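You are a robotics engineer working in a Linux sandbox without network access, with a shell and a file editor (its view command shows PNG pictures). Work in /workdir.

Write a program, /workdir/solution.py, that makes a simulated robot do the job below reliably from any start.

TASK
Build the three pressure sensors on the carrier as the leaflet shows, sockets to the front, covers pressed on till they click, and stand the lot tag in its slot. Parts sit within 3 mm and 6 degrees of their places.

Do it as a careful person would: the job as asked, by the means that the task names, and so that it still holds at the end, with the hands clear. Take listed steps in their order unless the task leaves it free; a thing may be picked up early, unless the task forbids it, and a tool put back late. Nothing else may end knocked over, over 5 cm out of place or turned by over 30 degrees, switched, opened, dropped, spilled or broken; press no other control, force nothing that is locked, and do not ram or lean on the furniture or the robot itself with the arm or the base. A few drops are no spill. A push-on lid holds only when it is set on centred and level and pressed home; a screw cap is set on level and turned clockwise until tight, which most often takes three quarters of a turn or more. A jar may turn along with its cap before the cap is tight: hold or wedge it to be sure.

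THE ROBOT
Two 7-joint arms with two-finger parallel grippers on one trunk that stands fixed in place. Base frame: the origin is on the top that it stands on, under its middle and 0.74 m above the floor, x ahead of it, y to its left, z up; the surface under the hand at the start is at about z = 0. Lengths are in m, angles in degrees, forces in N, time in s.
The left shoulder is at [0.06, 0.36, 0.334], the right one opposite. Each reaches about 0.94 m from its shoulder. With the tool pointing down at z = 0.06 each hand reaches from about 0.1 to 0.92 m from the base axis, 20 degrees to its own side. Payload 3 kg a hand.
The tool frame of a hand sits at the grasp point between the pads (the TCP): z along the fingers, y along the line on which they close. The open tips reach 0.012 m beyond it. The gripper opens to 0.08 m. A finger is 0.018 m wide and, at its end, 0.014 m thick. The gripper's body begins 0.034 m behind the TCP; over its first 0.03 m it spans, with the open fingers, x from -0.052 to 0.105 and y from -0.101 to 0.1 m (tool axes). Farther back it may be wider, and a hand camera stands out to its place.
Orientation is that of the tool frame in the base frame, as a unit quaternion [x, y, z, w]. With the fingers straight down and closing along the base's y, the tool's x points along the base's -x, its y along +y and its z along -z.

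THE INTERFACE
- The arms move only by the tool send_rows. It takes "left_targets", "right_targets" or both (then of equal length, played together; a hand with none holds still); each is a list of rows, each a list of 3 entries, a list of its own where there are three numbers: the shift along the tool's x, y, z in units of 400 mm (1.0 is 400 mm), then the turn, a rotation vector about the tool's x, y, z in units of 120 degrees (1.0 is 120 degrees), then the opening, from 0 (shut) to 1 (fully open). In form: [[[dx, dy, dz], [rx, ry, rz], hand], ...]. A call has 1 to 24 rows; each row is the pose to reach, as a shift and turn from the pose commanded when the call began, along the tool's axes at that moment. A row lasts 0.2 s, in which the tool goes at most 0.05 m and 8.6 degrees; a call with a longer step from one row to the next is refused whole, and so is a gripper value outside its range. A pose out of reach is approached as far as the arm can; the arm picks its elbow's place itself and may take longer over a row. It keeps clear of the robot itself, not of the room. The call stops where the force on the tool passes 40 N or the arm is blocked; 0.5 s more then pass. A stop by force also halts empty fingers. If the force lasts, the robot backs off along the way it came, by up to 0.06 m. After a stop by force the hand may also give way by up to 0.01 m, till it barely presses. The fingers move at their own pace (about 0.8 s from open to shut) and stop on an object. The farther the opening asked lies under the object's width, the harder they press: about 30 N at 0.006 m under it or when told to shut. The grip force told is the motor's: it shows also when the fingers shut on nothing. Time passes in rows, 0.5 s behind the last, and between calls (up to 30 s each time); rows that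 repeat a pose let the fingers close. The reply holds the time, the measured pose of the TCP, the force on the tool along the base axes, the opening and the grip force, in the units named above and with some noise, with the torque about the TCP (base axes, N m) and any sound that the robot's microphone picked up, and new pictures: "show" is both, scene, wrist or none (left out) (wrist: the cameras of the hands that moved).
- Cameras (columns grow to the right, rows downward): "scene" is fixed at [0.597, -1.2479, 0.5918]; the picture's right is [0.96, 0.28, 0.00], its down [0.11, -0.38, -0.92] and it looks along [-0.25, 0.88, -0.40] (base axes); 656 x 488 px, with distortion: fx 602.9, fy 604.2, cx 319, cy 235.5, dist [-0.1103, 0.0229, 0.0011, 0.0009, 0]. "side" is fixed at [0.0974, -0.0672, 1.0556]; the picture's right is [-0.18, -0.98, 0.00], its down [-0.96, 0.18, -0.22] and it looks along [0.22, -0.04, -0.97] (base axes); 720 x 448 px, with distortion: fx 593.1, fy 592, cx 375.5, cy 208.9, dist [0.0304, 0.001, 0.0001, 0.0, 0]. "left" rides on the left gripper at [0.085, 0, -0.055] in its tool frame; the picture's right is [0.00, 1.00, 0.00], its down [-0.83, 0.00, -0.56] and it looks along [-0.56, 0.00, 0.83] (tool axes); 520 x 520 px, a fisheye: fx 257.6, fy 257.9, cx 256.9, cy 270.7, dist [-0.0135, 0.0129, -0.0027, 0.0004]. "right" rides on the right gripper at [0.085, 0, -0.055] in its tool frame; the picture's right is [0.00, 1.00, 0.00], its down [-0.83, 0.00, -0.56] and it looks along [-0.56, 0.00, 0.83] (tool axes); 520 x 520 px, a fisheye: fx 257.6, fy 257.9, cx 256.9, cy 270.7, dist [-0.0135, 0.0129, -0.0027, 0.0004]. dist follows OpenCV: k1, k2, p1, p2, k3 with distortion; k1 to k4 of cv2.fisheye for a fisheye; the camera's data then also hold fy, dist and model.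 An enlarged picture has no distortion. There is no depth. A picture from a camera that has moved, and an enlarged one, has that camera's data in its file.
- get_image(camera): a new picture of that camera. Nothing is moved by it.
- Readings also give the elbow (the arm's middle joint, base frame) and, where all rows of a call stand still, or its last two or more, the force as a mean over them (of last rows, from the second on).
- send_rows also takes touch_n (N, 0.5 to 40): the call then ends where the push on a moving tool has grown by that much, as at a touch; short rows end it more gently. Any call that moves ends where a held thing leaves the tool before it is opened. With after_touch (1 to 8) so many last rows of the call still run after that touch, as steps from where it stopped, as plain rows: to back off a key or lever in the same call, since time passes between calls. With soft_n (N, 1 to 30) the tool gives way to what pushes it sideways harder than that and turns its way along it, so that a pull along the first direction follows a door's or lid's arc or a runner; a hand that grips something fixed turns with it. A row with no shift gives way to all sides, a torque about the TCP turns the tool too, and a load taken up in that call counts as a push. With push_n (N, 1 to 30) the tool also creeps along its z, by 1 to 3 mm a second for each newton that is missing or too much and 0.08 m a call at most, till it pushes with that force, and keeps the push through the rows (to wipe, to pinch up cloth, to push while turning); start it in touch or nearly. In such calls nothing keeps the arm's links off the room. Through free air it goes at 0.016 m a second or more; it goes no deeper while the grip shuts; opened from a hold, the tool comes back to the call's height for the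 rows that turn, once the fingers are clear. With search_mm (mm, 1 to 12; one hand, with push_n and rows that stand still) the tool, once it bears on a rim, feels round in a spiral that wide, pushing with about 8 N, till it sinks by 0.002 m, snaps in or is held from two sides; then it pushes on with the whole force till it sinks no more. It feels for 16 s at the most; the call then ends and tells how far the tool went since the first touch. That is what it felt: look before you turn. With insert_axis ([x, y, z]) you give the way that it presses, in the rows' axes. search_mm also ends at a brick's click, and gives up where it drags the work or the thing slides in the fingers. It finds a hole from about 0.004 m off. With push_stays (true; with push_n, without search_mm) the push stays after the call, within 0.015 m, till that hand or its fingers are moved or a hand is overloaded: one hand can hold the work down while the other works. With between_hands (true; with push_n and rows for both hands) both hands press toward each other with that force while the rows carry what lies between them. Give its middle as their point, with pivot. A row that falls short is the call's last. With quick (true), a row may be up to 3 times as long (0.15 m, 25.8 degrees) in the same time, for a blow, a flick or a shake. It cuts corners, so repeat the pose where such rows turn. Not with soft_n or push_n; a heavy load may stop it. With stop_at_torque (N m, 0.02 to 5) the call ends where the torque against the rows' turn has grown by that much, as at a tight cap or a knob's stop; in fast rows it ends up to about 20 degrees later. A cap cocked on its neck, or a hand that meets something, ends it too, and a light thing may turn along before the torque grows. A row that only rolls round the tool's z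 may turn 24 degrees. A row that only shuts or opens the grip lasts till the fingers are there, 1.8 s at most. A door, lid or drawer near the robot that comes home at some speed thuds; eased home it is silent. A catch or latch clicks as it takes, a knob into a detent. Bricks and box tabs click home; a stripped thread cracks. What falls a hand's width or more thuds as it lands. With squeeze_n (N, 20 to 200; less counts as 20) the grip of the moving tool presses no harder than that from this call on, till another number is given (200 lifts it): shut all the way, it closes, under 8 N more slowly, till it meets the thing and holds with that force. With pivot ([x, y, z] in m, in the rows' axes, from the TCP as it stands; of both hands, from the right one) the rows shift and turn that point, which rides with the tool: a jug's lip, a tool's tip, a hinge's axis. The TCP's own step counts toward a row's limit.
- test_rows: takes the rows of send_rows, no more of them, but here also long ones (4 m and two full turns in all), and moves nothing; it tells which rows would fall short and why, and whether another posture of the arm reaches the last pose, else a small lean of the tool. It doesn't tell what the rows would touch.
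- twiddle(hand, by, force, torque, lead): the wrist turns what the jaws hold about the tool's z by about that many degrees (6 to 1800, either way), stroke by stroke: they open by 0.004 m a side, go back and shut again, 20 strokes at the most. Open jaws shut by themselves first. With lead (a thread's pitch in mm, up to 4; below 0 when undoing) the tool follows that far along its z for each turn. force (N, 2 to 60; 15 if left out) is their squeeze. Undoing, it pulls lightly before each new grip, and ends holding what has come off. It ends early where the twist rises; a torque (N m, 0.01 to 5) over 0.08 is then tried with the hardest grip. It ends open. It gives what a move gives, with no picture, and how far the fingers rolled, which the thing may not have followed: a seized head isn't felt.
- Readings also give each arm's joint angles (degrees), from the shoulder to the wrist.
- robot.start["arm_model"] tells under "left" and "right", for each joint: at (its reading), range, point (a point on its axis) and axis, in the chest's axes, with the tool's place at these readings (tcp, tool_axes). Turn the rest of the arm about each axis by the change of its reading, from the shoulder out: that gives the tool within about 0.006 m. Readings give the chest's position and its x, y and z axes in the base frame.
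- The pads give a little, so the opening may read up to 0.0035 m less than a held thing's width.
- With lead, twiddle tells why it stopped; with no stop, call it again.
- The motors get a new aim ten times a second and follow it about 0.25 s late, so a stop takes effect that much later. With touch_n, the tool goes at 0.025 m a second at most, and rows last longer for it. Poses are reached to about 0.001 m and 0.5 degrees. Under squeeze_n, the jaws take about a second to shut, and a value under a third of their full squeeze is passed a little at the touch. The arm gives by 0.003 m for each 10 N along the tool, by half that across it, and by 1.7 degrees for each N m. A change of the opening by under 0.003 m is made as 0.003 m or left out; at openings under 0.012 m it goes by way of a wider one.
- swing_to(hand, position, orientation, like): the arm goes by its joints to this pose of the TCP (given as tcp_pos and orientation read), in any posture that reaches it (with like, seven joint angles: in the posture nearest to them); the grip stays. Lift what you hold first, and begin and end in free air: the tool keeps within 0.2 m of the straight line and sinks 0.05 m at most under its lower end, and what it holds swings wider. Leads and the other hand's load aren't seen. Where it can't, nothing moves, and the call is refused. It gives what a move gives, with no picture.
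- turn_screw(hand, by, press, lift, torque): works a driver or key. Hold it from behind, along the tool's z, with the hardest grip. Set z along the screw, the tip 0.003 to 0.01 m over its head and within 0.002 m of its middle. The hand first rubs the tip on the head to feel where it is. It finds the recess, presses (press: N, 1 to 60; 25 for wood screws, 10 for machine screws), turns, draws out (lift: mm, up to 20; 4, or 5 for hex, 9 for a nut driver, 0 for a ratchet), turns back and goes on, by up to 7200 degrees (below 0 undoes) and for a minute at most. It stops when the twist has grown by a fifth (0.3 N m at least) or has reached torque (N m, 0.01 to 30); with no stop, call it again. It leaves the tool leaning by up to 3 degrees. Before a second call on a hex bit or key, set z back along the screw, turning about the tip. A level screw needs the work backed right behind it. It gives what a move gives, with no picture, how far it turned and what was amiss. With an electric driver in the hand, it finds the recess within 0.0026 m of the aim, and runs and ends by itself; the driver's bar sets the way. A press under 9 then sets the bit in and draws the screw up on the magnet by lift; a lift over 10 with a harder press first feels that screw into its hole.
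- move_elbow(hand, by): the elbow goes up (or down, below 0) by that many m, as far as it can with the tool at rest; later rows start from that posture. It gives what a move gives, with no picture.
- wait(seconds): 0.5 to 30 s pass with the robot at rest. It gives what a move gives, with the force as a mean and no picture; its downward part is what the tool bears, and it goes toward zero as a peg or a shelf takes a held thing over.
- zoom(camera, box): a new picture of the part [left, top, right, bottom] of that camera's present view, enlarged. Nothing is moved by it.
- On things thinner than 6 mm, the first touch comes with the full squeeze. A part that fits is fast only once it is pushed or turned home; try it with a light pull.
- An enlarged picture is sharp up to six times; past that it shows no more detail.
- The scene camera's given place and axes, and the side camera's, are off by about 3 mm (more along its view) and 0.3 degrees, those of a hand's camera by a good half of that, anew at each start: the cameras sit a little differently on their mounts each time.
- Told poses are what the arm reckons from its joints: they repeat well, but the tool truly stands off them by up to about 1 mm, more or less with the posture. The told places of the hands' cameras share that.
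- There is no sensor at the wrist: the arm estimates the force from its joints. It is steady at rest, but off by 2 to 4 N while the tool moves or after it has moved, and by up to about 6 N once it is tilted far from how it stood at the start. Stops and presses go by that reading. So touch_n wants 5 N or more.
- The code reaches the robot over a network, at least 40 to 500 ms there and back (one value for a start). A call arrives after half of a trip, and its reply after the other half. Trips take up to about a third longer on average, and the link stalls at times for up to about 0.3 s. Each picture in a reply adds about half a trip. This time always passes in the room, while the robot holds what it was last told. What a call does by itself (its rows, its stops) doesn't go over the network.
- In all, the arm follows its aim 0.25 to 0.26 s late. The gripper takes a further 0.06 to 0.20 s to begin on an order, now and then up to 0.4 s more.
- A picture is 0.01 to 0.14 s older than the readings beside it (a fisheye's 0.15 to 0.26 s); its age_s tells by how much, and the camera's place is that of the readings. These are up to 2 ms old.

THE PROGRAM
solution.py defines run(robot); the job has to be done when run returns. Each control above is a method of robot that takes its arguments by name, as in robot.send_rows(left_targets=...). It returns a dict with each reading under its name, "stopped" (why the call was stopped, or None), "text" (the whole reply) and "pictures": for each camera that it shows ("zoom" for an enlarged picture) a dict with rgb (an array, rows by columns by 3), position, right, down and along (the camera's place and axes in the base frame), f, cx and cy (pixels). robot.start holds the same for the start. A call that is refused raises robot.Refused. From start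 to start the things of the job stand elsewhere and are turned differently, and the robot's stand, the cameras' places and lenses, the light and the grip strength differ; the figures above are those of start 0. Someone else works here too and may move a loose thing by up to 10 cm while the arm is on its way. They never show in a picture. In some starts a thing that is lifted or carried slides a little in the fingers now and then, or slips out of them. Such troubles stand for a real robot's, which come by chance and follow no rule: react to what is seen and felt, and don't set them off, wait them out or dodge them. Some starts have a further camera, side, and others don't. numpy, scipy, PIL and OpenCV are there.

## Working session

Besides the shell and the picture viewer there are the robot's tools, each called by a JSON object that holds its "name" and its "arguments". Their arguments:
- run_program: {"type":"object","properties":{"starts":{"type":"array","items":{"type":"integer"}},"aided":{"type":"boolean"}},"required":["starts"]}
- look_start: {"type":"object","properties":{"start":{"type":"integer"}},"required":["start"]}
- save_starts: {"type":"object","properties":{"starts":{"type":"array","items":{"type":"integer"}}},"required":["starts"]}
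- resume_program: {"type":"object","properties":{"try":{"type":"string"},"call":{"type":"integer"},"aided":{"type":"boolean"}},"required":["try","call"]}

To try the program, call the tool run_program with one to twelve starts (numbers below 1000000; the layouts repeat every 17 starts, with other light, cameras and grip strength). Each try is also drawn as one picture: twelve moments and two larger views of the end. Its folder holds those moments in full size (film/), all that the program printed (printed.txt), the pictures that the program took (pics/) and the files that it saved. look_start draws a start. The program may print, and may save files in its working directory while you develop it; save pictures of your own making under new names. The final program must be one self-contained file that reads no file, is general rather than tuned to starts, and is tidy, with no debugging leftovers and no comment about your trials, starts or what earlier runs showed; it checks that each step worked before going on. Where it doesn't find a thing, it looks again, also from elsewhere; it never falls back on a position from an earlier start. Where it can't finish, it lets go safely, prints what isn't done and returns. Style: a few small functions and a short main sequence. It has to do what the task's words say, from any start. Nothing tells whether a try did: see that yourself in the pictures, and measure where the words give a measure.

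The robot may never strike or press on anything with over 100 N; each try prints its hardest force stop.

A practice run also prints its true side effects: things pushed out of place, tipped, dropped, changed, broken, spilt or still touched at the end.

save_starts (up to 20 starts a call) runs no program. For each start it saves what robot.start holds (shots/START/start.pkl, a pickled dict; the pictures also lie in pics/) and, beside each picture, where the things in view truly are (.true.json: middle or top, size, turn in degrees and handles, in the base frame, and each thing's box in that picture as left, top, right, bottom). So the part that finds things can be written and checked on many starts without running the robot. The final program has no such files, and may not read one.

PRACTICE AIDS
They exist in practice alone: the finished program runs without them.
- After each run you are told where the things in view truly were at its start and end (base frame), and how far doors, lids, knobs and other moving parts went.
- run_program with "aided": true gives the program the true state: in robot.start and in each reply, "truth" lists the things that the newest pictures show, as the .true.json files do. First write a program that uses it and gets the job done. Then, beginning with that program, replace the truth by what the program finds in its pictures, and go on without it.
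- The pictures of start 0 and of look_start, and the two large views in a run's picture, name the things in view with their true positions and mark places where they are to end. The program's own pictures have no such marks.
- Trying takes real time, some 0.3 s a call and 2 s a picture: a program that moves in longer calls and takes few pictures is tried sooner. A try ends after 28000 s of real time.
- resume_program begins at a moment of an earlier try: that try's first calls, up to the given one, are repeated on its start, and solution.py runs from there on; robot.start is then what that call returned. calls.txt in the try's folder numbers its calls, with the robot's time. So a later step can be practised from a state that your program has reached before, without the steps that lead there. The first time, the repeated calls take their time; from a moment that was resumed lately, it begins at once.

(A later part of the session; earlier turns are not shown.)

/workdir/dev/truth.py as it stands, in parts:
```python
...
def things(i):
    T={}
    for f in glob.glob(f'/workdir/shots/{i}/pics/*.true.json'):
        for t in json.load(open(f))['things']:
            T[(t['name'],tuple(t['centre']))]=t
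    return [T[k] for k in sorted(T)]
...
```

View /workdir/v/a.png

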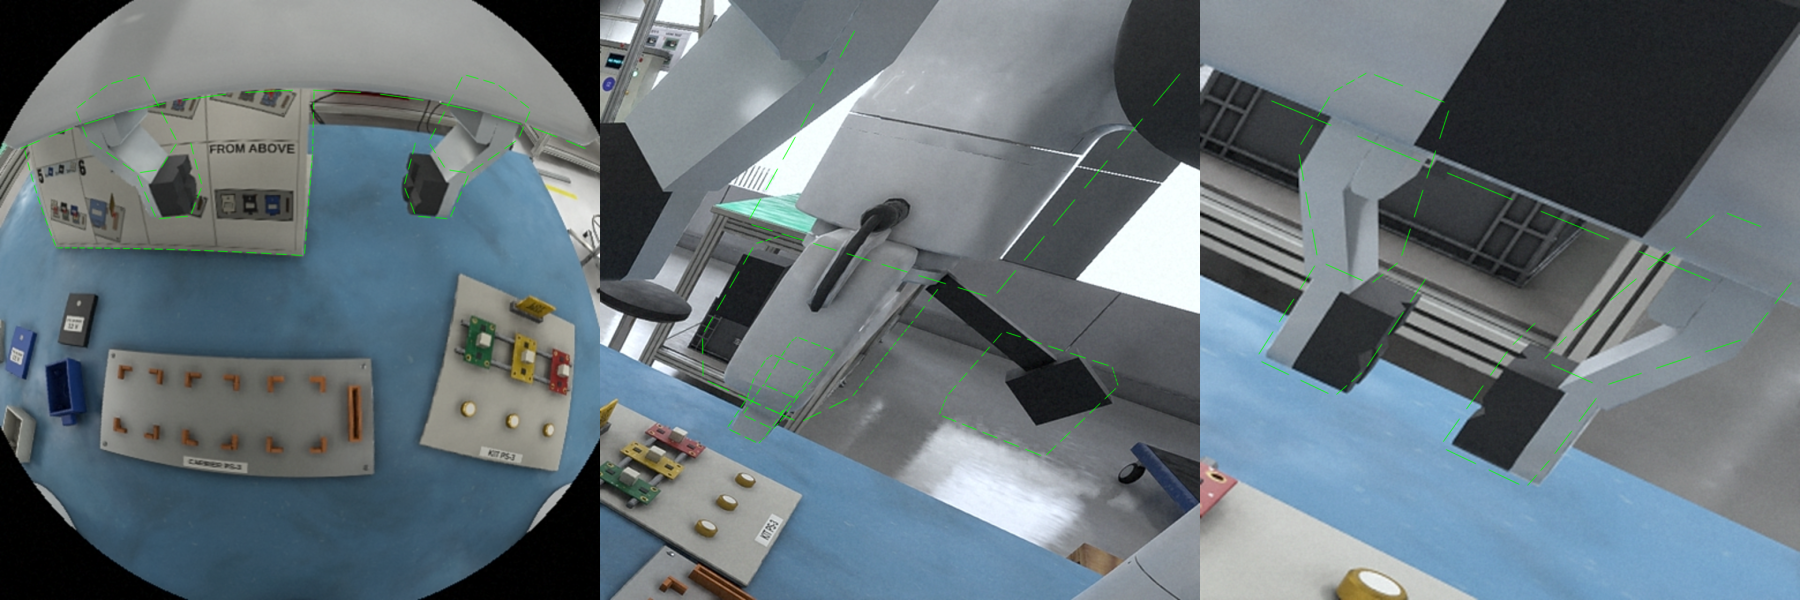

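```bash
cd /workdir; ls; ls dev runs; cat dev/p1_shapes.py
```

```text
dev
pics
runs
shots
solution.py
start0
v
dev:
base.py
bundle.py
core0.py
e1.py
e2.py
e3.py
e4.py
e5.py
e6.py
e7.py
m2.py
m3.py
m4.py
meas.py
mont.py
off.py
p1_shapes.py
p2_vision.py
t1.py
truth.py

runs:
002_start0
003_start0
004_start0
005_start0
006_start0
007_start0
008_start17
008_start18
008_start19
008_start20
008_start21
008_start22
008_start23
008_start24
008_start25
"""Builds the three pressure sensors on the carrier and stands the lot tag in its slot.

Lengths are in mm, angles in degrees, poses are 4 x 4 matrices. A thing's frame lies in the middle
of its foot, with x to the back, y to the left and z up. Things are found by laying their outlines
over the pictures of the hand cameras.
"""
from itertools import product

import cv2
import numpy as np
from numpy.linalg import inv, norm
from scipy.spatial import ConvexHull
from scipy.spatial.transform import Rotation

# ---------------------------------------------------------------- geometry


def pose(x=0, y=0, z=0, yaw=0, pitch=0, roll=0):
    T = np.eye(4)
    T[:3, :3] = Rotation.from_euler("ZYX", [yaw, pitch, roll], degrees=True).as_matrix()
    T[:3, 3] = x, y, z
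    return T


def carry(T, points):
    return points @ T[:3, :3].T + T[:3, 3]


def turn_between(A, B):
    """The rotation vector from A to B, in A's axes."""
    return Rotation.from_matrix(A[:3, :3].T @ B[:3, :3]).as_rotvec(degrees=True)


def grid(reach, step):
    ticks = np.arange(-reach, reach + step / 2, step)
    return np.array([(x, y, 0) for x, y in product(ticks, ticks)])


def oblong(x0, x1, y0, y1, z):
    return np.array([(x0, y0, z), (x1, y0, z), (x1, y1, z), (x0, y1, z)], float)


def circle(radius, z, x=0, y=0, n=16):
    a = np.arange(n) * 2 * np.pi / n
    radius *= 1 + (np.pi / n) ** 2 / 2
    return np.stack([x + radius * np.cos(a), y + radius * np.sin(a), z + 0 * a], 1)


def block(x0, x1, y0, y1, z0, z1, chamfer=0.0):
    return np.vstack([oblong(x0 + i, x1 - i, y0 + j, y1 - j, z)
                      for i, j, k in chamfer * (1 - np.eye(3)) for z in (z0 + k, z1 - k)])


def stack(x0, x1, y0, y1, *levels):
    """The corners of an oblong body, given as (inset, height) of its levels."""
    return np.vstack([oblong(x0 + i, x1 - i, y0 + i, y1 - i, z) for i, z in levels])


def pieces(a, b, length):
    ends = np.linspace(a, b, 2 + int(norm(b - a) / length))
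    return list(zip(ends, ends[1:]))


class Shape:
    """Convex bodies, with closed lines marked on them. Walls stand for a body that is hollow."""

    def __init__(self, bodies, marks=(), walls=None, piece=9.3):
        edges, faces = [], []
        for body in bodies:
            hull = ConvexHull(body)
            for (i, k), j in np.ndenumerate(hull.neighbors):
                a, b = body[np.delete(hull.simplices[i], k)]
                if i < j and norm(b - a) > 1.7 and not np.allclose(*hull.equations[[i, j]], atol=1e-3):
                    edges += pieces(a, b, piece)
                    faces += [hull.equations[[i, j]]] * (len(edges) - len(faces))
        for mark in marks:
            edges += [p for a, b in zip(mark, np.roll(mark, 1, 0)) for p in pieces(a, b, piece)]
        faces += [[(0, 0, 0, 1), (0, 0, 0, -1)]] * (len(edges) - len(faces))
        self.edges, self.faces = np.array(edges), np.array(faces)
        self.solids = [np.unique(ConvexHull(b).equations.round(5), axis=0) for b in walls or bodies]
        self.corners = np.vstack(bodies)
        self.middle = (bodies[0].min(0) + bodies[0].max(0)) / 2
        self.radius = norm(self.corners - self.middle, axis=1).max()

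    def hides(self, T, points, eye):
        points, eye = carry(inv(T), points), carry(inv(T), eye)
        hidden = np.zeros(len(points), bool)
        for planes in self.solids:
            a, b = (p @ planes[:, :3].T + planes[:, 3] + 0.15 for p in (points, eye))
            crossing = a / (a - b + 1e-9)
            enter = np.where(a > 0, np.where(b > 0, 2, crossing), 0).max(1)
            hidden |= enter < np.where((a <= 0) & (b > 0), crossing, 1).min(1)
        return hidden

    def outline(self, T, eye, others=()):
        """The pieces of its silhouette and of its marks that neither it nor the others hide."""
        facing = self.faces @ np.append(carry(inv(T), eye), 1) > 0
        edges = carry(T, self.edges[facing[:, 0] != facing[:, 1]])
        for shape, place in [(self, T), *others]:
            near_ends = 0.6 * edges + 0.4 * edges.mean(1, keepdims=True)
            edges = edges[~shape.hides(place, near_ends.reshape(-1, 3), eye).reshape(-1, 2).any(1)]
        return edges

    def gap(self, T, points):
        """How near the points come to it; below 0 inside."""
        points = carry(inv(T), points)
        return min((points @ planes[:, :3].T + planes[:, 3]).max(1).min() for planes in self.solids)


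def gap(a, A, b, B):
    return min(a.gap(A, carry(B, b.edges.reshape(-1, 3))), b.gap(B, carry(A, a.edges.reshape(-1, 3))))


def mirrored(body):
    return [body * (i, j, 1) for i, j in product((1, -1), (1, -1))]


PLATE, NESTS, SLOT = 8, (90, 0, -90), -149
BRACKET = [np.vstack([block(23.5, 39.5, 24.5, 29.5, PLATE, 12.8), oblong(23.5, 39.5, 26, 29.5, 15)]),
           np.vstack([block(34.5, 39.5, 13.5, 24.5, PLATE, 12.8), oblong(36, 39.5, 13.5, 24.5, 15)])]
CARRIER = Shape([stack(-67, 60, -170, 144, (0, 0), (0, PLATE - 1), (1, PLATE)),
                 block(-29, 29, SLOT - 6, SLOT + 6, PLATE, 18)]
                + [b + (0, y, 0) for leg in BRACKET for b in mirrored(leg) for y in NESTS], piece=17)
SOCKET = block(-48, -32, -10, 10, 8, 19.6, 1.5)
HOUSING = Shape([stack(-34, 34, -24, 24, (1, 0), (0, 1), (0, 27), (1, 28)), SOCKET],
                [oblong(-31, 31, -21, 21, 28), circle(11.8, 7)],
                [SOCKET, block(-33, 33, -23, 23, 0, 3), block(-34, -31, -23, 23, 1, 27)]
                + mirrored(block(-33, 33, 21, 23, 0, 28))[:2] + mirrored(block(31, 33, -23, 23, 0, 28))[::2])
COVER = Shape([stack(-37.3, 37.3, -27.3, 27.3, (0, 0), (0, 9), (1, 10))],
              [oblong(-18, 2, -18, 18, 10), circle(4, 10, x=22, n=8)])
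BOARD = Shape([block(-29.5, 29.5, -19.5, 19.5, 0, 1.6), block(-7, 7, -7, 7, 0.6, 13.6, 1)],
              mirrored(circle(2, 1.6, 24, 14, n=6)))
CELL = Shape([np.vstack([circle(7.9, 0), circle(9, 1.1), circle(9, 7.9), circle(7.9, 9)])], [circle(6.2, 9)])
TAG = Shape([block(-1.5, 1.5, -25, 25, 0, 42, 0.6)])
LEAFLET = Shape([np.vstack([block(0, 193, -210, 210, 0, 3), oblong(132, 138, -210, 210, 265)])], piece=20)
FINGER = Shape([block(-9, 9, 0, 14, -9, 12), np.vstack([oblong(-9, 9, 5, 14, -9), block(-10.5, 10.5, 12, 26, -37, -26)])])
PALM = Shape([np.vstack([oblong(-22, 22, -100, 100, -35), block(-32, 32, -102, 102, -100, -55)]),
              block(-50, 50, -50, 50, -300, -100)], piece=15)
CAMERA = Shape([block(65, 105, -20, 20, -78, -40)])
```

```bash
cd /workdir; cat dev/p2_vision.py; cat dev/off.py; cat dev/base.py; cat dev/e7.py; cat dev/truth.py; cat dev/mont.py
```

```text
# ---------------------------------------------------------------- vision

TABLE_BLUE = np.array([72, 113, 150])
TABLE_GRID = grid(660, 4) + (360, 0, 0)


class View:
    """One picture of a hand camera, with the (shape, pose) pairs that stand in its way."""

    def __init__(self, picture, offset, screens):
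        self.camera, self.screens = picture, screens
        self.eye = 1000 * picture["position"] + offset
        self.axes = np.array([picture[k] for k in ("right", "down", "along")])
        self.rgb = cv2.GaussianBlur(picture["rgb"].astype(np.float32), (0, 0), 0.7)

    def project(self, points):
        c, p = self.camera, (points - self.eye) @ self.axes.T
        scale = 1 / np.maximum(p[..., 2], 1e-3)
        if c.get("model") == "fisheye":
            side = np.hypot(p[..., 0], p[..., 1]) + 1e-9
            angle = np.arctan2(side, p[..., 2])
            scale = np.where(angle < 1.08, angle * np.polyval([*c["dist"][::-1], 1], angle ** 2), 9) / side
        return p[..., :2] * scale[..., None] * (c["f"], c.get("fy", c["f"])) + (c["cx"], c["cy"])

    def shows(self, points):
        uv = self.project(points)
        return ((uv > 3) & (uv < np.array(self.rgb.shape[1::-1]) - 4)).all(-1)

    def colours(self, points):
        uv = self.project(points).astype(np.float32).reshape(len(points), -1, 2)
        return cv2.remap(self.rgb, uv, None, cv2.INTER_LINEAR, borderMode=cv2.BORDER_REPLICATE).reshape(points.shape)

    def pixel(self, point):
        return norm(point - self.eye) / self.camera["f"]

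    def outline(self, shape, T, others=()):
        """The pieces of outline in sight, and for each the direction across it and the line of sight."""
        edges = shape.outline(T, self.eye, [*self.screens, *others])
        edges = edges[self.shows(edges).all(1)]
        across = np.cross(edges[:, 0] - self.eye, edges[:, 1] - self.eye)
        return edges, across / norm(across, axis=1, keepdims=True)

    def nearest_edges(self, edges, across, reach):
        """How far across each piece an edge of the picture lies, and how strong that is."""
        step = max(0.7 * self.pixel(edges.mean((0, 1))), reach / 8)
        ticks = np.arange(-int(2 * reach / step) - 3, int(2 * reach / step) + 4) * step
        along = np.linspace(edges[:, 0], edges[:, 1], 9, axis=1)[:, 1:-1]
        profile = self.colours(along[:, :, None] + ticks[:, None] * across[:, None, None]).mean(1)
        slope = norm(profile[:, 2:] - profile[:, :-2], axis=2)
        before, here, after = slope[:, :-2], slope[:, 1:-1], slope[:, 2:]
        strength = here * (here >= np.maximum(before, after)) / (profile[:, 2:-2].mean(2) + 25)
        best = np.arange(len(edges)), (strength * np.exp(-(ticks[2:-2] / reach) ** 2 / 2)).argmax(1)
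        fine = (before - after)[best] / np.minimum((before - 2 * here + after)[best], -1e-6) / 2
        return ticks[2:-2][best[1]] + step * fine.clip(-0.5, 0.5), strength[best]


def fit(view, shape, T, slack, others=(), reach=2.5, axes=np.eye(3)):
    """The pose near T that lays the outline on the picture's edges, and the share of it that then lies on one.

    slack is how far it may shift along and turn about the axes.
    """
    start = carry(T, shape.middle)
    finest, moved = max(0.45, 1.2 * view.pixel(start)), np.zeros(6)
    for reach in np.geomspace(max(reach, finest), finest, 5).tolist() + [finest]:
        edges, across = view.outline(shape, T, others)
        if len(edges) < 6:
            return T, 0.0
        off, strength = view.nearest_edges(edges, across, reach)
        middle = carry(T, shape.middle)
        J = np.hstack([across @ axes, np.radians(np.cross(edges.mean(1) - middle, across)) @ axes])
        prior, step = np.diag(1 / np.square(slack)), np.zeros(6)
        for spread in (1, 0.6, 0.4, 0.4):
            weight = strength / (strength + 0.15) / ((off - J @ step) ** 2 + (spread * reach) ** 2)
            step = np.linalg.solve(J.T * weight @ J + prior, J.T * weight @ off - prior @ moved)
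        motion = np.eye(4)
        motion[:3, :3] = Rotation.from_rotvec(axes @ step[3:], degrees=True).as_matrix()
        motion[:3, 3] = middle + axes @ step[:3] - motion[:3, :3] @ middle
        T, moved = motion @ T, moved + step
    return T, np.mean(np.exp(-((off - J @ step) / finest * 1.5) ** 2) * np.minimum(1, strength / 0.1))


def hunt(view, shape, poses, shifts, step, slack, others=(), axes=np.eye(3)):
    """Tries each of the poses at each of the shifts, and fits the best few."""
    trials = []
    for T in poses:
        edges, across = view.outline(shape, T)
        if len(edges) >= 6:
            points, side = edges.mean(1) + shifts[:, None], across * max(0.7 * step, view.pixel(T[:3, 3]))
            a, b = view.colours(points + side), view.colours(points - side)
            change = norm(a - b, axis=2) / ((a + b).mean(2) / 2 + 25)
            score = (change / (change + 0.4)).mean(1)
            trials.append((score.max(), pose(*shifts[score.argmax()]) @ T))
    trials.sort(key=lambda trial: -trial[0])
    fits = [fit(view, shape, T, slack, others, 1.2 * step, axes) for _, T in trials[:4]]
    return max(fits, key=lambda f: f[1], default=(poses[0], 0.0))
import sys; sys.path.insert(0,'/workdir/dev')
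from truth import *
from mont import mont
import time
exec(open('/workdir/dev/p1_shapes.py').read()+open('/workdir/dev/p2_vision.py').read())
np.set_printoptions(suppress=True,precision=2,linewidth=200)
CAM_R=np.array([[0,1,0],[-0.8268,0,-0.5626],[-0.5626,0,0.8268]])
def tool_of(pic):
    A=np.array([pic[k] for k in ('right','down','along')]); R=A.T@CAM_R
    T=np.eye(4); T[:3,:3]=R; T[:3,3]=pic['position']*1000-R@(85,0,-55); return T
def hand_at(T,w): return [(PALM,T),(FINGER,T@pose(y=w/2)),(FINGER,T@pose(y=-w/2,yaw=180))]
def view_of(path,w=80):
    p=loadpic(path); return View(p,0,hand_at(tool_of(p),w))
SH={'housing':HOUSING,'cover':COVER,'board':BOARD,'cell':CELL,'tag':TAG,'leaflet':LEAFLET}
def true_pose(t):
    k=t['name'].split()[-1]; c=np.array(t['centre'])*1000
    return pose(c[0],c[1],t['foot_top_z'][0]*1000,t['yaw']+90)@pose({'housing':7,'leaflet':-96.5}.get(k,0))
def draw(view,items,scale=2,gain=1.2):
    im=cv2.resize((255*(view.camera['rgb'][...,::-1]/255.)**(1/gain)).astype(np.uint8),None,fx=scale,fy=scale,interpolation=cv2.INTER_CUBIC)
    for sh,T,*col in items:
        E=sh.outline(T,view.eye,[] if sh in (PALM,FINGER) else view.screens); E=E[view.shows(E).all(1)]
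        for a,b in ((view.project(E)+.5)*scale-.5)*16:
            cv2.line(im,tuple((a*.85+b*.15).astype(int)),tuple((a*.15+b*.85).astype(int)),col[0] if col else (0,255,0),1,cv2.LINE_AA,4)
    return im[::-1,::-1].copy()
def ypr(T): return np.r_[T[:3,3],Rotation.from_matrix(T[:3,:3]).as_euler('ZYX',degrees=True)]
def surveys(s): 
    d=sorted(glob.glob(f'/workdir/runs/008_start{s}'))[0]
    return [view_of(f) for f in sorted(glob.glob(d+'/pics/*.png')) if '000_' not in f]
import numpy as np, cv2, pickle
from scipy.spatial.transform import Rotation as Rot

DOWN = Rot.from_quat([0, 1, 0, 0])
def yawed(deg, pitch=0):
    return Rot.from_euler('z', deg, degrees=True) * Rot.from_euler('y', -pitch, degrees=True) * DOWN

class Arm:
    def __init__(s, robot, side):
        s.robot, s.side = robot, side
        s.take(robot.start); s.open = min(1.0, s.width / 0.08)
    def take(s, r):
        s.r = r
        s.p = np.array(r[s.side + '_tcp_pos'], float)
        s.R = Rot.from_quat(r[s.side + '_orientation'])
        s.width = r[s.side + '_gripper_width']
        s.force = np.array(r[s.side + '_wrist_force'])
        return r
    def go(s, p=None, R=None, opening=None, step=0.04, n=1, **kw):
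        p = s.p if p is None else np.array(p, float)
        R = s.R if R is None else R
        if opening is not None: s.open = opening / 0.08
        while True:
            d = s.R.inv().apply(p - s.p); w = (s.R.inv() * R).as_rotvec(degrees=True)
            k = int(max(n, np.ceil(np.linalg.norm(d) / step), np.ceil(np.linalg.norm(w) / 8)))
            rows = [[list(d * i / k / 0.4), list(w * i / k / 120), s.open] for i in range(1, min(k, 24) + 1)]
            r = s.take(s.robot.send_rows(**{s.side + '_targets': rows}, **kw))
            if k <= 24 or r['stopped']: return r

def project(cam, P):
    d = np.asarray(P, float) - cam['position']
    x, y, z = d @ cam['right'], d @ cam['down'], d @ cam['along']
    if cam.get('model') == 'fisheye':
        r = np.hypot(x, y) + 1e-12; t = np.arctan2(r, z); k = cam['dist']
        s = t * (1 + k[0] * t**2 + k[1] * t**4 + k[2] * t**6 + k[3] * t**8) / r
        a, b = x * s, y * s
    else:
        a, b = x / z, y / z
        if 'dist' in cam:
            k = cam['dist']; r2 = a * a + b * b; g = 1 + k[0] * r2 + k[1] * r2**2 + k[4] * r2**3
            a, b = a * g + 2 * k[2] * a * b + k[3] * (r2 + 2 * a * a), b * g + k[2] * (r2 + 2 * b * b) + 2 * k[3] * a * b
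    return np.stack([cam['cx'] + cam['f'] * a, cam['cy'] + cam.get('fy', cam['f']) * b], -1)

def zoom_at(robot, side, cam, P, half):
    u, v = project(cam, P)
    h = half / np.linalg.norm(np.array(P) - cam['position']) * cam['f']
    return robot.zoom(camera=side, box=[int(max(0, u - h)), int(max(0, v - h)), int(min(520, u + h)), int(min(520, v + h))])['pictures']['zoom']
def run(robot):
    L, R = Arm(robot, 'left'), Arm(robot, 'right')
    L.go([L.p[0], L.p[1], 0.35]); R.go([R.p[0], R.p[1], 0.35])
    R.go([0.38, -0.37, 0.25], yawed(0, -10)); robot.wait(seconds=0.5); robot.get_image(camera='right')
    L.go([0.38, 0.0, 0.35]); L.go([0.36, 0.0, 0.25], yawed(0, -10)); robot.wait(seconds=0.5); robot.get_image(camera='left')
    L.go([0.38, 0.35, 0.25]); robot.wait(seconds=0.5); robot.get_image(camera='left')
import json,glob,pickle,numpy as np
def things(i):
    T={}
    for f in glob.glob(f'/workdir/shots/{i}/pics/*.true.json'):
        for t in json.load(open(f))['things']:
            T[(t['name'],tuple(t['centre']))]=t
    return [T[k] for k in sorted(T)]
def loadpic(path):
    import cv2
    c=json.load(open(path[:-4]+'.json'))
    c={k:(np.array(v) if isinstance(v,list) else v) for k,v in c.items()}
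    c['rgb']=cv2.imread(path)[...,::-1].copy()
    return c
import sys, cv2, numpy as np
def mont(ims, cols, size=None):
    if size: ims=[cv2.resize(i,(size,int(size*i.shape[0]/i.shape[1])),interpolation=cv2.INTER_AREA if size<i.shape[1] else cv2.INTER_CUBIC) for i in ims]
    h=max(i.shape[0] for i in ims); w=max(i.shape[1] for i in ims)
    rows=(len(ims)+cols-1)//cols
    out=np.zeros((rows*h,cols*w,3),np.uint8)
    for k,i in enumerate(ims):
        if i.ndim==2: i=cv2.cvtColor(i,cv2.COLOR_GRAY2BGR)
        out[k//cols*h:k//cols*h+i.shape[0],k%cols*w:k%cols*w+i.shape[1]]=i
    return out
if __name__=='__main__':
    out,cols,size,rot=sys.argv[1],int(sys.argv[2]),int(sys.argv[3]),int(sys.argv[4])
    ims=[]
    for f in sys.argv[5:]:
        i=cv2.imread(f)
        if rot: i=i[::-1,::-1].copy()
        cv2.putText(i,f.split('/')[-1][:-4],(4,14),0,0.45,(0,255,255),1)
        ims.append(i)
    cv2.imwrite(out,mont(ims,cols,size))
```

View /workdir/start0/pics/000_side.png

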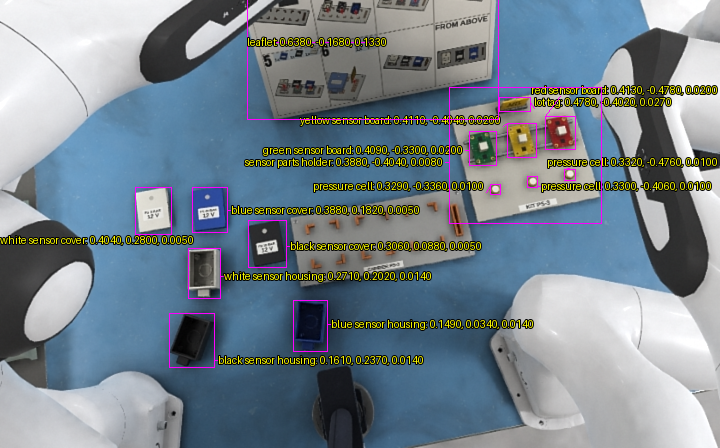

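```bash
cd /workdir; ls runs/008_start17 runs/008_start17/pics; cat dev/t1.py; python3 -c "
import sys; sys.path.insert(0,'dev')
from truth import *
for t in things(0): print(t)
"; python3 dev/mont.py v/a.png 3 520 1 runs/008_start17/pics/00[1-9]*.png runs/008_start17/pics/01*.png 2>&1 | tail -1; ls runs/008_start17/pics/*.png
```

```text
runs/008_start17:
calls.txt
film
film.png
pics
printed.txt
solution.py

runs/008_start17/pics:
000_left.json
000_left.png
000_right.json
000_right.png
000_scene.json
000_scene.png
000_side.json
000_side.png
005_right.json
005_right.png
010_left.json
010_left.png
014_left.json
014_left.png
from off import *
import collections
D=collections.defaultdict(list)
for s in range(17,26):
    V=surveys(s); tabs=[]
    for v in V:
        P=TABLE_GRID[norm(TABLE_GRID[:,:2]-v.eye[:2],axis=1)<250]; P=P[v.shows(P)]; c=v.colours(P)
        b=(c[:,2]-c[:,0])/(c.sum(1)+30); lo,hi=np.percentile(b,[60,90]); v.table=np.median(c[(b>lo)&(b<hi)],0); tabs.append(v.table.round())
    print(s,*tabs)
    for t in things(s%17):
        k=t['name'].split()[-1]
        if k in ('holder','leaflet'): continue
        T=true_pose(t); v=min(V,key=lambda v:abs(v.eye[1]-T[1,3])); sh=SH[k]
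        T2,q=fit(v,sh,T,(10,10,3,.1,.1,10),reach=3)
        E,_=v.outline(sh,T2); P=E.mean(1)*.85+.15*carry(T2,sh.middle)
        c=v.colours(P)/v.table*TABLE_BLUE
        D[t['name']].append(np.r_[np.median(c,0),q,ypr(T2)[:3]-ypr(T)[:3]])
for k,a in D.items():
    a=np.array(a); hsv=cv2.cvtColor(a[None,:,:3].astype(np.float32),cv2.COLOR_RGB2HSV)[0]
    print(f'{k:22}','H',np.sort(hsv[:,0])[[0,len(a)//2,-1]].round(),'S',np.sort(hsv[:,1])[[0,len(a)//2,-1]],'V',np.sort(hsv[:,2])[[0,len(a)//2,-1]].round(),'q',np.sort(a[:,3])[[0,len(a)//2]],'err',np.abs(a[:,4:]).max(0).round(1))
v=view_of('/workdir/runs/006_start0/pics/030_zoom.png'); v2=surveys(24)[1]
lf=[t for t in things(7) if t['name']=='leaflet'][0]
v3=view_of('/workdir/runs/006_start0/pics/048_zoom.png'); v4=view_of('/workdir/runs/006_start0/pics/052_zoom.png'); v3.screens=v4.screens=[]
D0=pose(pitch=180)
cv2.imwrite('/workdir/v/a.png',mont([draw(v2,v2.screens+[(LEAFLET,true_pose(lf))]),draw(v3,hand_at(pose(330,-151,200)@D0,18)+[(CAMERA,pose(330,-151,200)@D0)]),draw(v4,hand_at(pose(330,-151,200,90)@D0,18))],3,600))
{'name': 'black sensor cover', 'centre': [0.306, 0.088, 0.005], 'size': [0.055, 0.075, 0.01], 'yaw': -89.0, 'tilt': 0, 'foot_top_z': [0.0, 0.01], 'box': [318, -17, 376, 17]}
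{'name': 'black sensor housing', 'centre': [0.161, 0.237, 0.014], 'size': [0.048, 0.082, 0.028], 'yaw': -118.0, 'tilt': 0, 'foot_top_z': [0.0, 0.028]}
{'name': 'blue sensor cover', 'centre': [0.388, 0.182, 0.005], 'size': [0.055, 0.075, 0.01], 'yaw': -92.0, 'tilt': 0, 'foot_top_z': [0.0, 0.01], 'box': [364, 15, 441, 82]}
{'name': 'blue sensor housing', 'centre': [0.149, 0.034, 0.014], 'size': [0.048, 0.082, 0.028], 'yaw': -105.0, 'tilt': 0, 'foot_top_z': [0.0, 0.028]}
{'name': 'green sensor board', 'centre': [0.409, -0.33, 0.02], 'size': [0.039, 0.059, 0.014], 'yaw': -89.0, 'tilt': 0, 'foot_top_z': [0.013, 0.027], 'box': [48, 45, 101, 99]}
{'name': 'leaflet', 'centre': [0.638, -0.168, 0.133], 'size': [0.42, 0.193, 0.265], 'yaw': -89.0, 'tilt': 0, 'foot_top_z': [0.0, 0.265], 'box': [-7, 125, 357, 342]}
{'name': 'lot tag', 'centre': [0.478, -0.402, 0.027], 'size': [0.05, 0.003, 0.042], 'yaw': -89.0, 'tilt': 0, 'foot_top_z': [0.006, 0.048], 'box': [25, 112, 59, 131]}
{'name': 'pressure cell', 'centre': [0.329, -0.336, 0.01], 'size': [0.018, 0.018, 0.009], 'yaw': -89.0, 'tilt': 0, 'foot_top_z': [0.006, 0.015], 'box': [61, 20, 84, 41]}
{'name': 'pressure cell', 'centre': [0.33, -0.406, 0.01], 'size': [0.018, 0.018, 0.009], 'yaw': -89.0, 'tilt': 0, 'foot_top_z': [0.006, 0.015], 'box': [32, 35, 54, 57]}
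{'name': 'pressure cell', 'centre': [0.332, -0.476, 0.01], 'size': [0.018, 0.018, 0.009], 'yaw': -89.0, 'tilt': 0, 'foot_top_z': [0.006, 0.015], 'box': [13, 52, 28, 70]}
{'name': 'red sensor board', 'centre': [0.413, -0.478, 0.02], 'size': [0.039, 0.059, 0.014], 'yaw': -89.0, 'tilt': 0, 'foot_top_z': [0.013, 0.027], 'box': [-3, 72, 42, 127]}
{'name': 'sensor parts holder', 'centre': [0.388, -0.404, 0.008], 'size': [0.23, 0.22, 0.016], 'yaw': -89.0, 'tilt': 0, 'foot_top_z': [0.0, 0.016], 'box': [-23, -9, 151, 166]}
{'name': 'white sensor cover', 'centre': [0.404, 0.28, 0.005], 'size': [0.055, 0.075, 0.01], 'yaw': -90.0, 'tilt': 0, 'foot_top_z': [0.0, 0.01], 'box': [413, 38, 484, 109]}
{'name': 'white sensor housing', 'centre': [0.271, 0.202, 0.014], 'size': [0.048, 0.082, 0.028], 'yaw': -97.0, 'tilt': 0, 'foot_top_z': [0.0, 0.028], 'box': [391, -1, 435, 23]}
{'name': 'yellow sensor board', 'centre': [0.411, -0.404, 0.02], 'size': [0.039, 0.059, 0.014], 'yaw': -89.0, 'tilt': 0, 'foot_top_z': [0.013, 0.027], 'box': [20, 58, 69, 113]}
runs/008_start17/pics/000_left.png
runs/008_start17/pics/000_right.png
runs/008_start17/pics/000_scene.png
runs/008_start17/pics/000_side.png
runs/008_start17/pics/005_right.png
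runs/008_start17/pics/010_left.png
runs/008_start17/pics/014_left.png
```

```bash
cd /workdir; python3 dev/mont.py v/a.png 3 520 1 runs/008_start17/pics/014_left.png runs/008_start17/pics/010_left.png runs/008_start17/pics/005_right.png runs/008_start22/pics/01[3-9]_left.png runs/008_start22/pics/0{09,10,11}_left.png runs/008_start22/pics/00[3-7]_right.png 2>&1 | tail -3; ls runs/008_start22/pics/*.png; cat runs/008_start22/calls.txt | cut -c1-200
```

```text
    if rot: i=i[::-1,::-1].copy()
              ~^^^^^^^^^^^
TypeError: 'NoneType' object is not subscriptable
runs/008_start22/pics/000_left.png
runs/008_start22/pics/000_right.png
runs/008_start22/pics/000_scene.png
runs/008_start22/pics/000_side.png
runs/008_start22/pics/006_right.png
runs/008_start22/pics/011_left.png
runs/008_start22/pics/014_left.png
1 0.9 s send_rows
2 2.1 s send_rows
3 3.8 s send_rows
4 5.0 s wait
5 5.3 s get_image
6 8.4 s send_rows
7 9.8 s send_rows
8 11.1 s wait
9 11.3 s get_image
10 14.0 s send_rows
11 15.3 s wait
12 15.6 s get_image
```

```bash
cd /workdir; python3 dev/mont.py v/a.png 3 520 1 runs/008_start17/pics/014_left.png runs/008_start17/pics/010_left.png runs/008_start17/pics/005_right.png runs/008_start22/pics/014_left.png runs/008_start22/pics/011_left.png runs/008_start22/pics/006_right.png
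```

```text
(no output)
```

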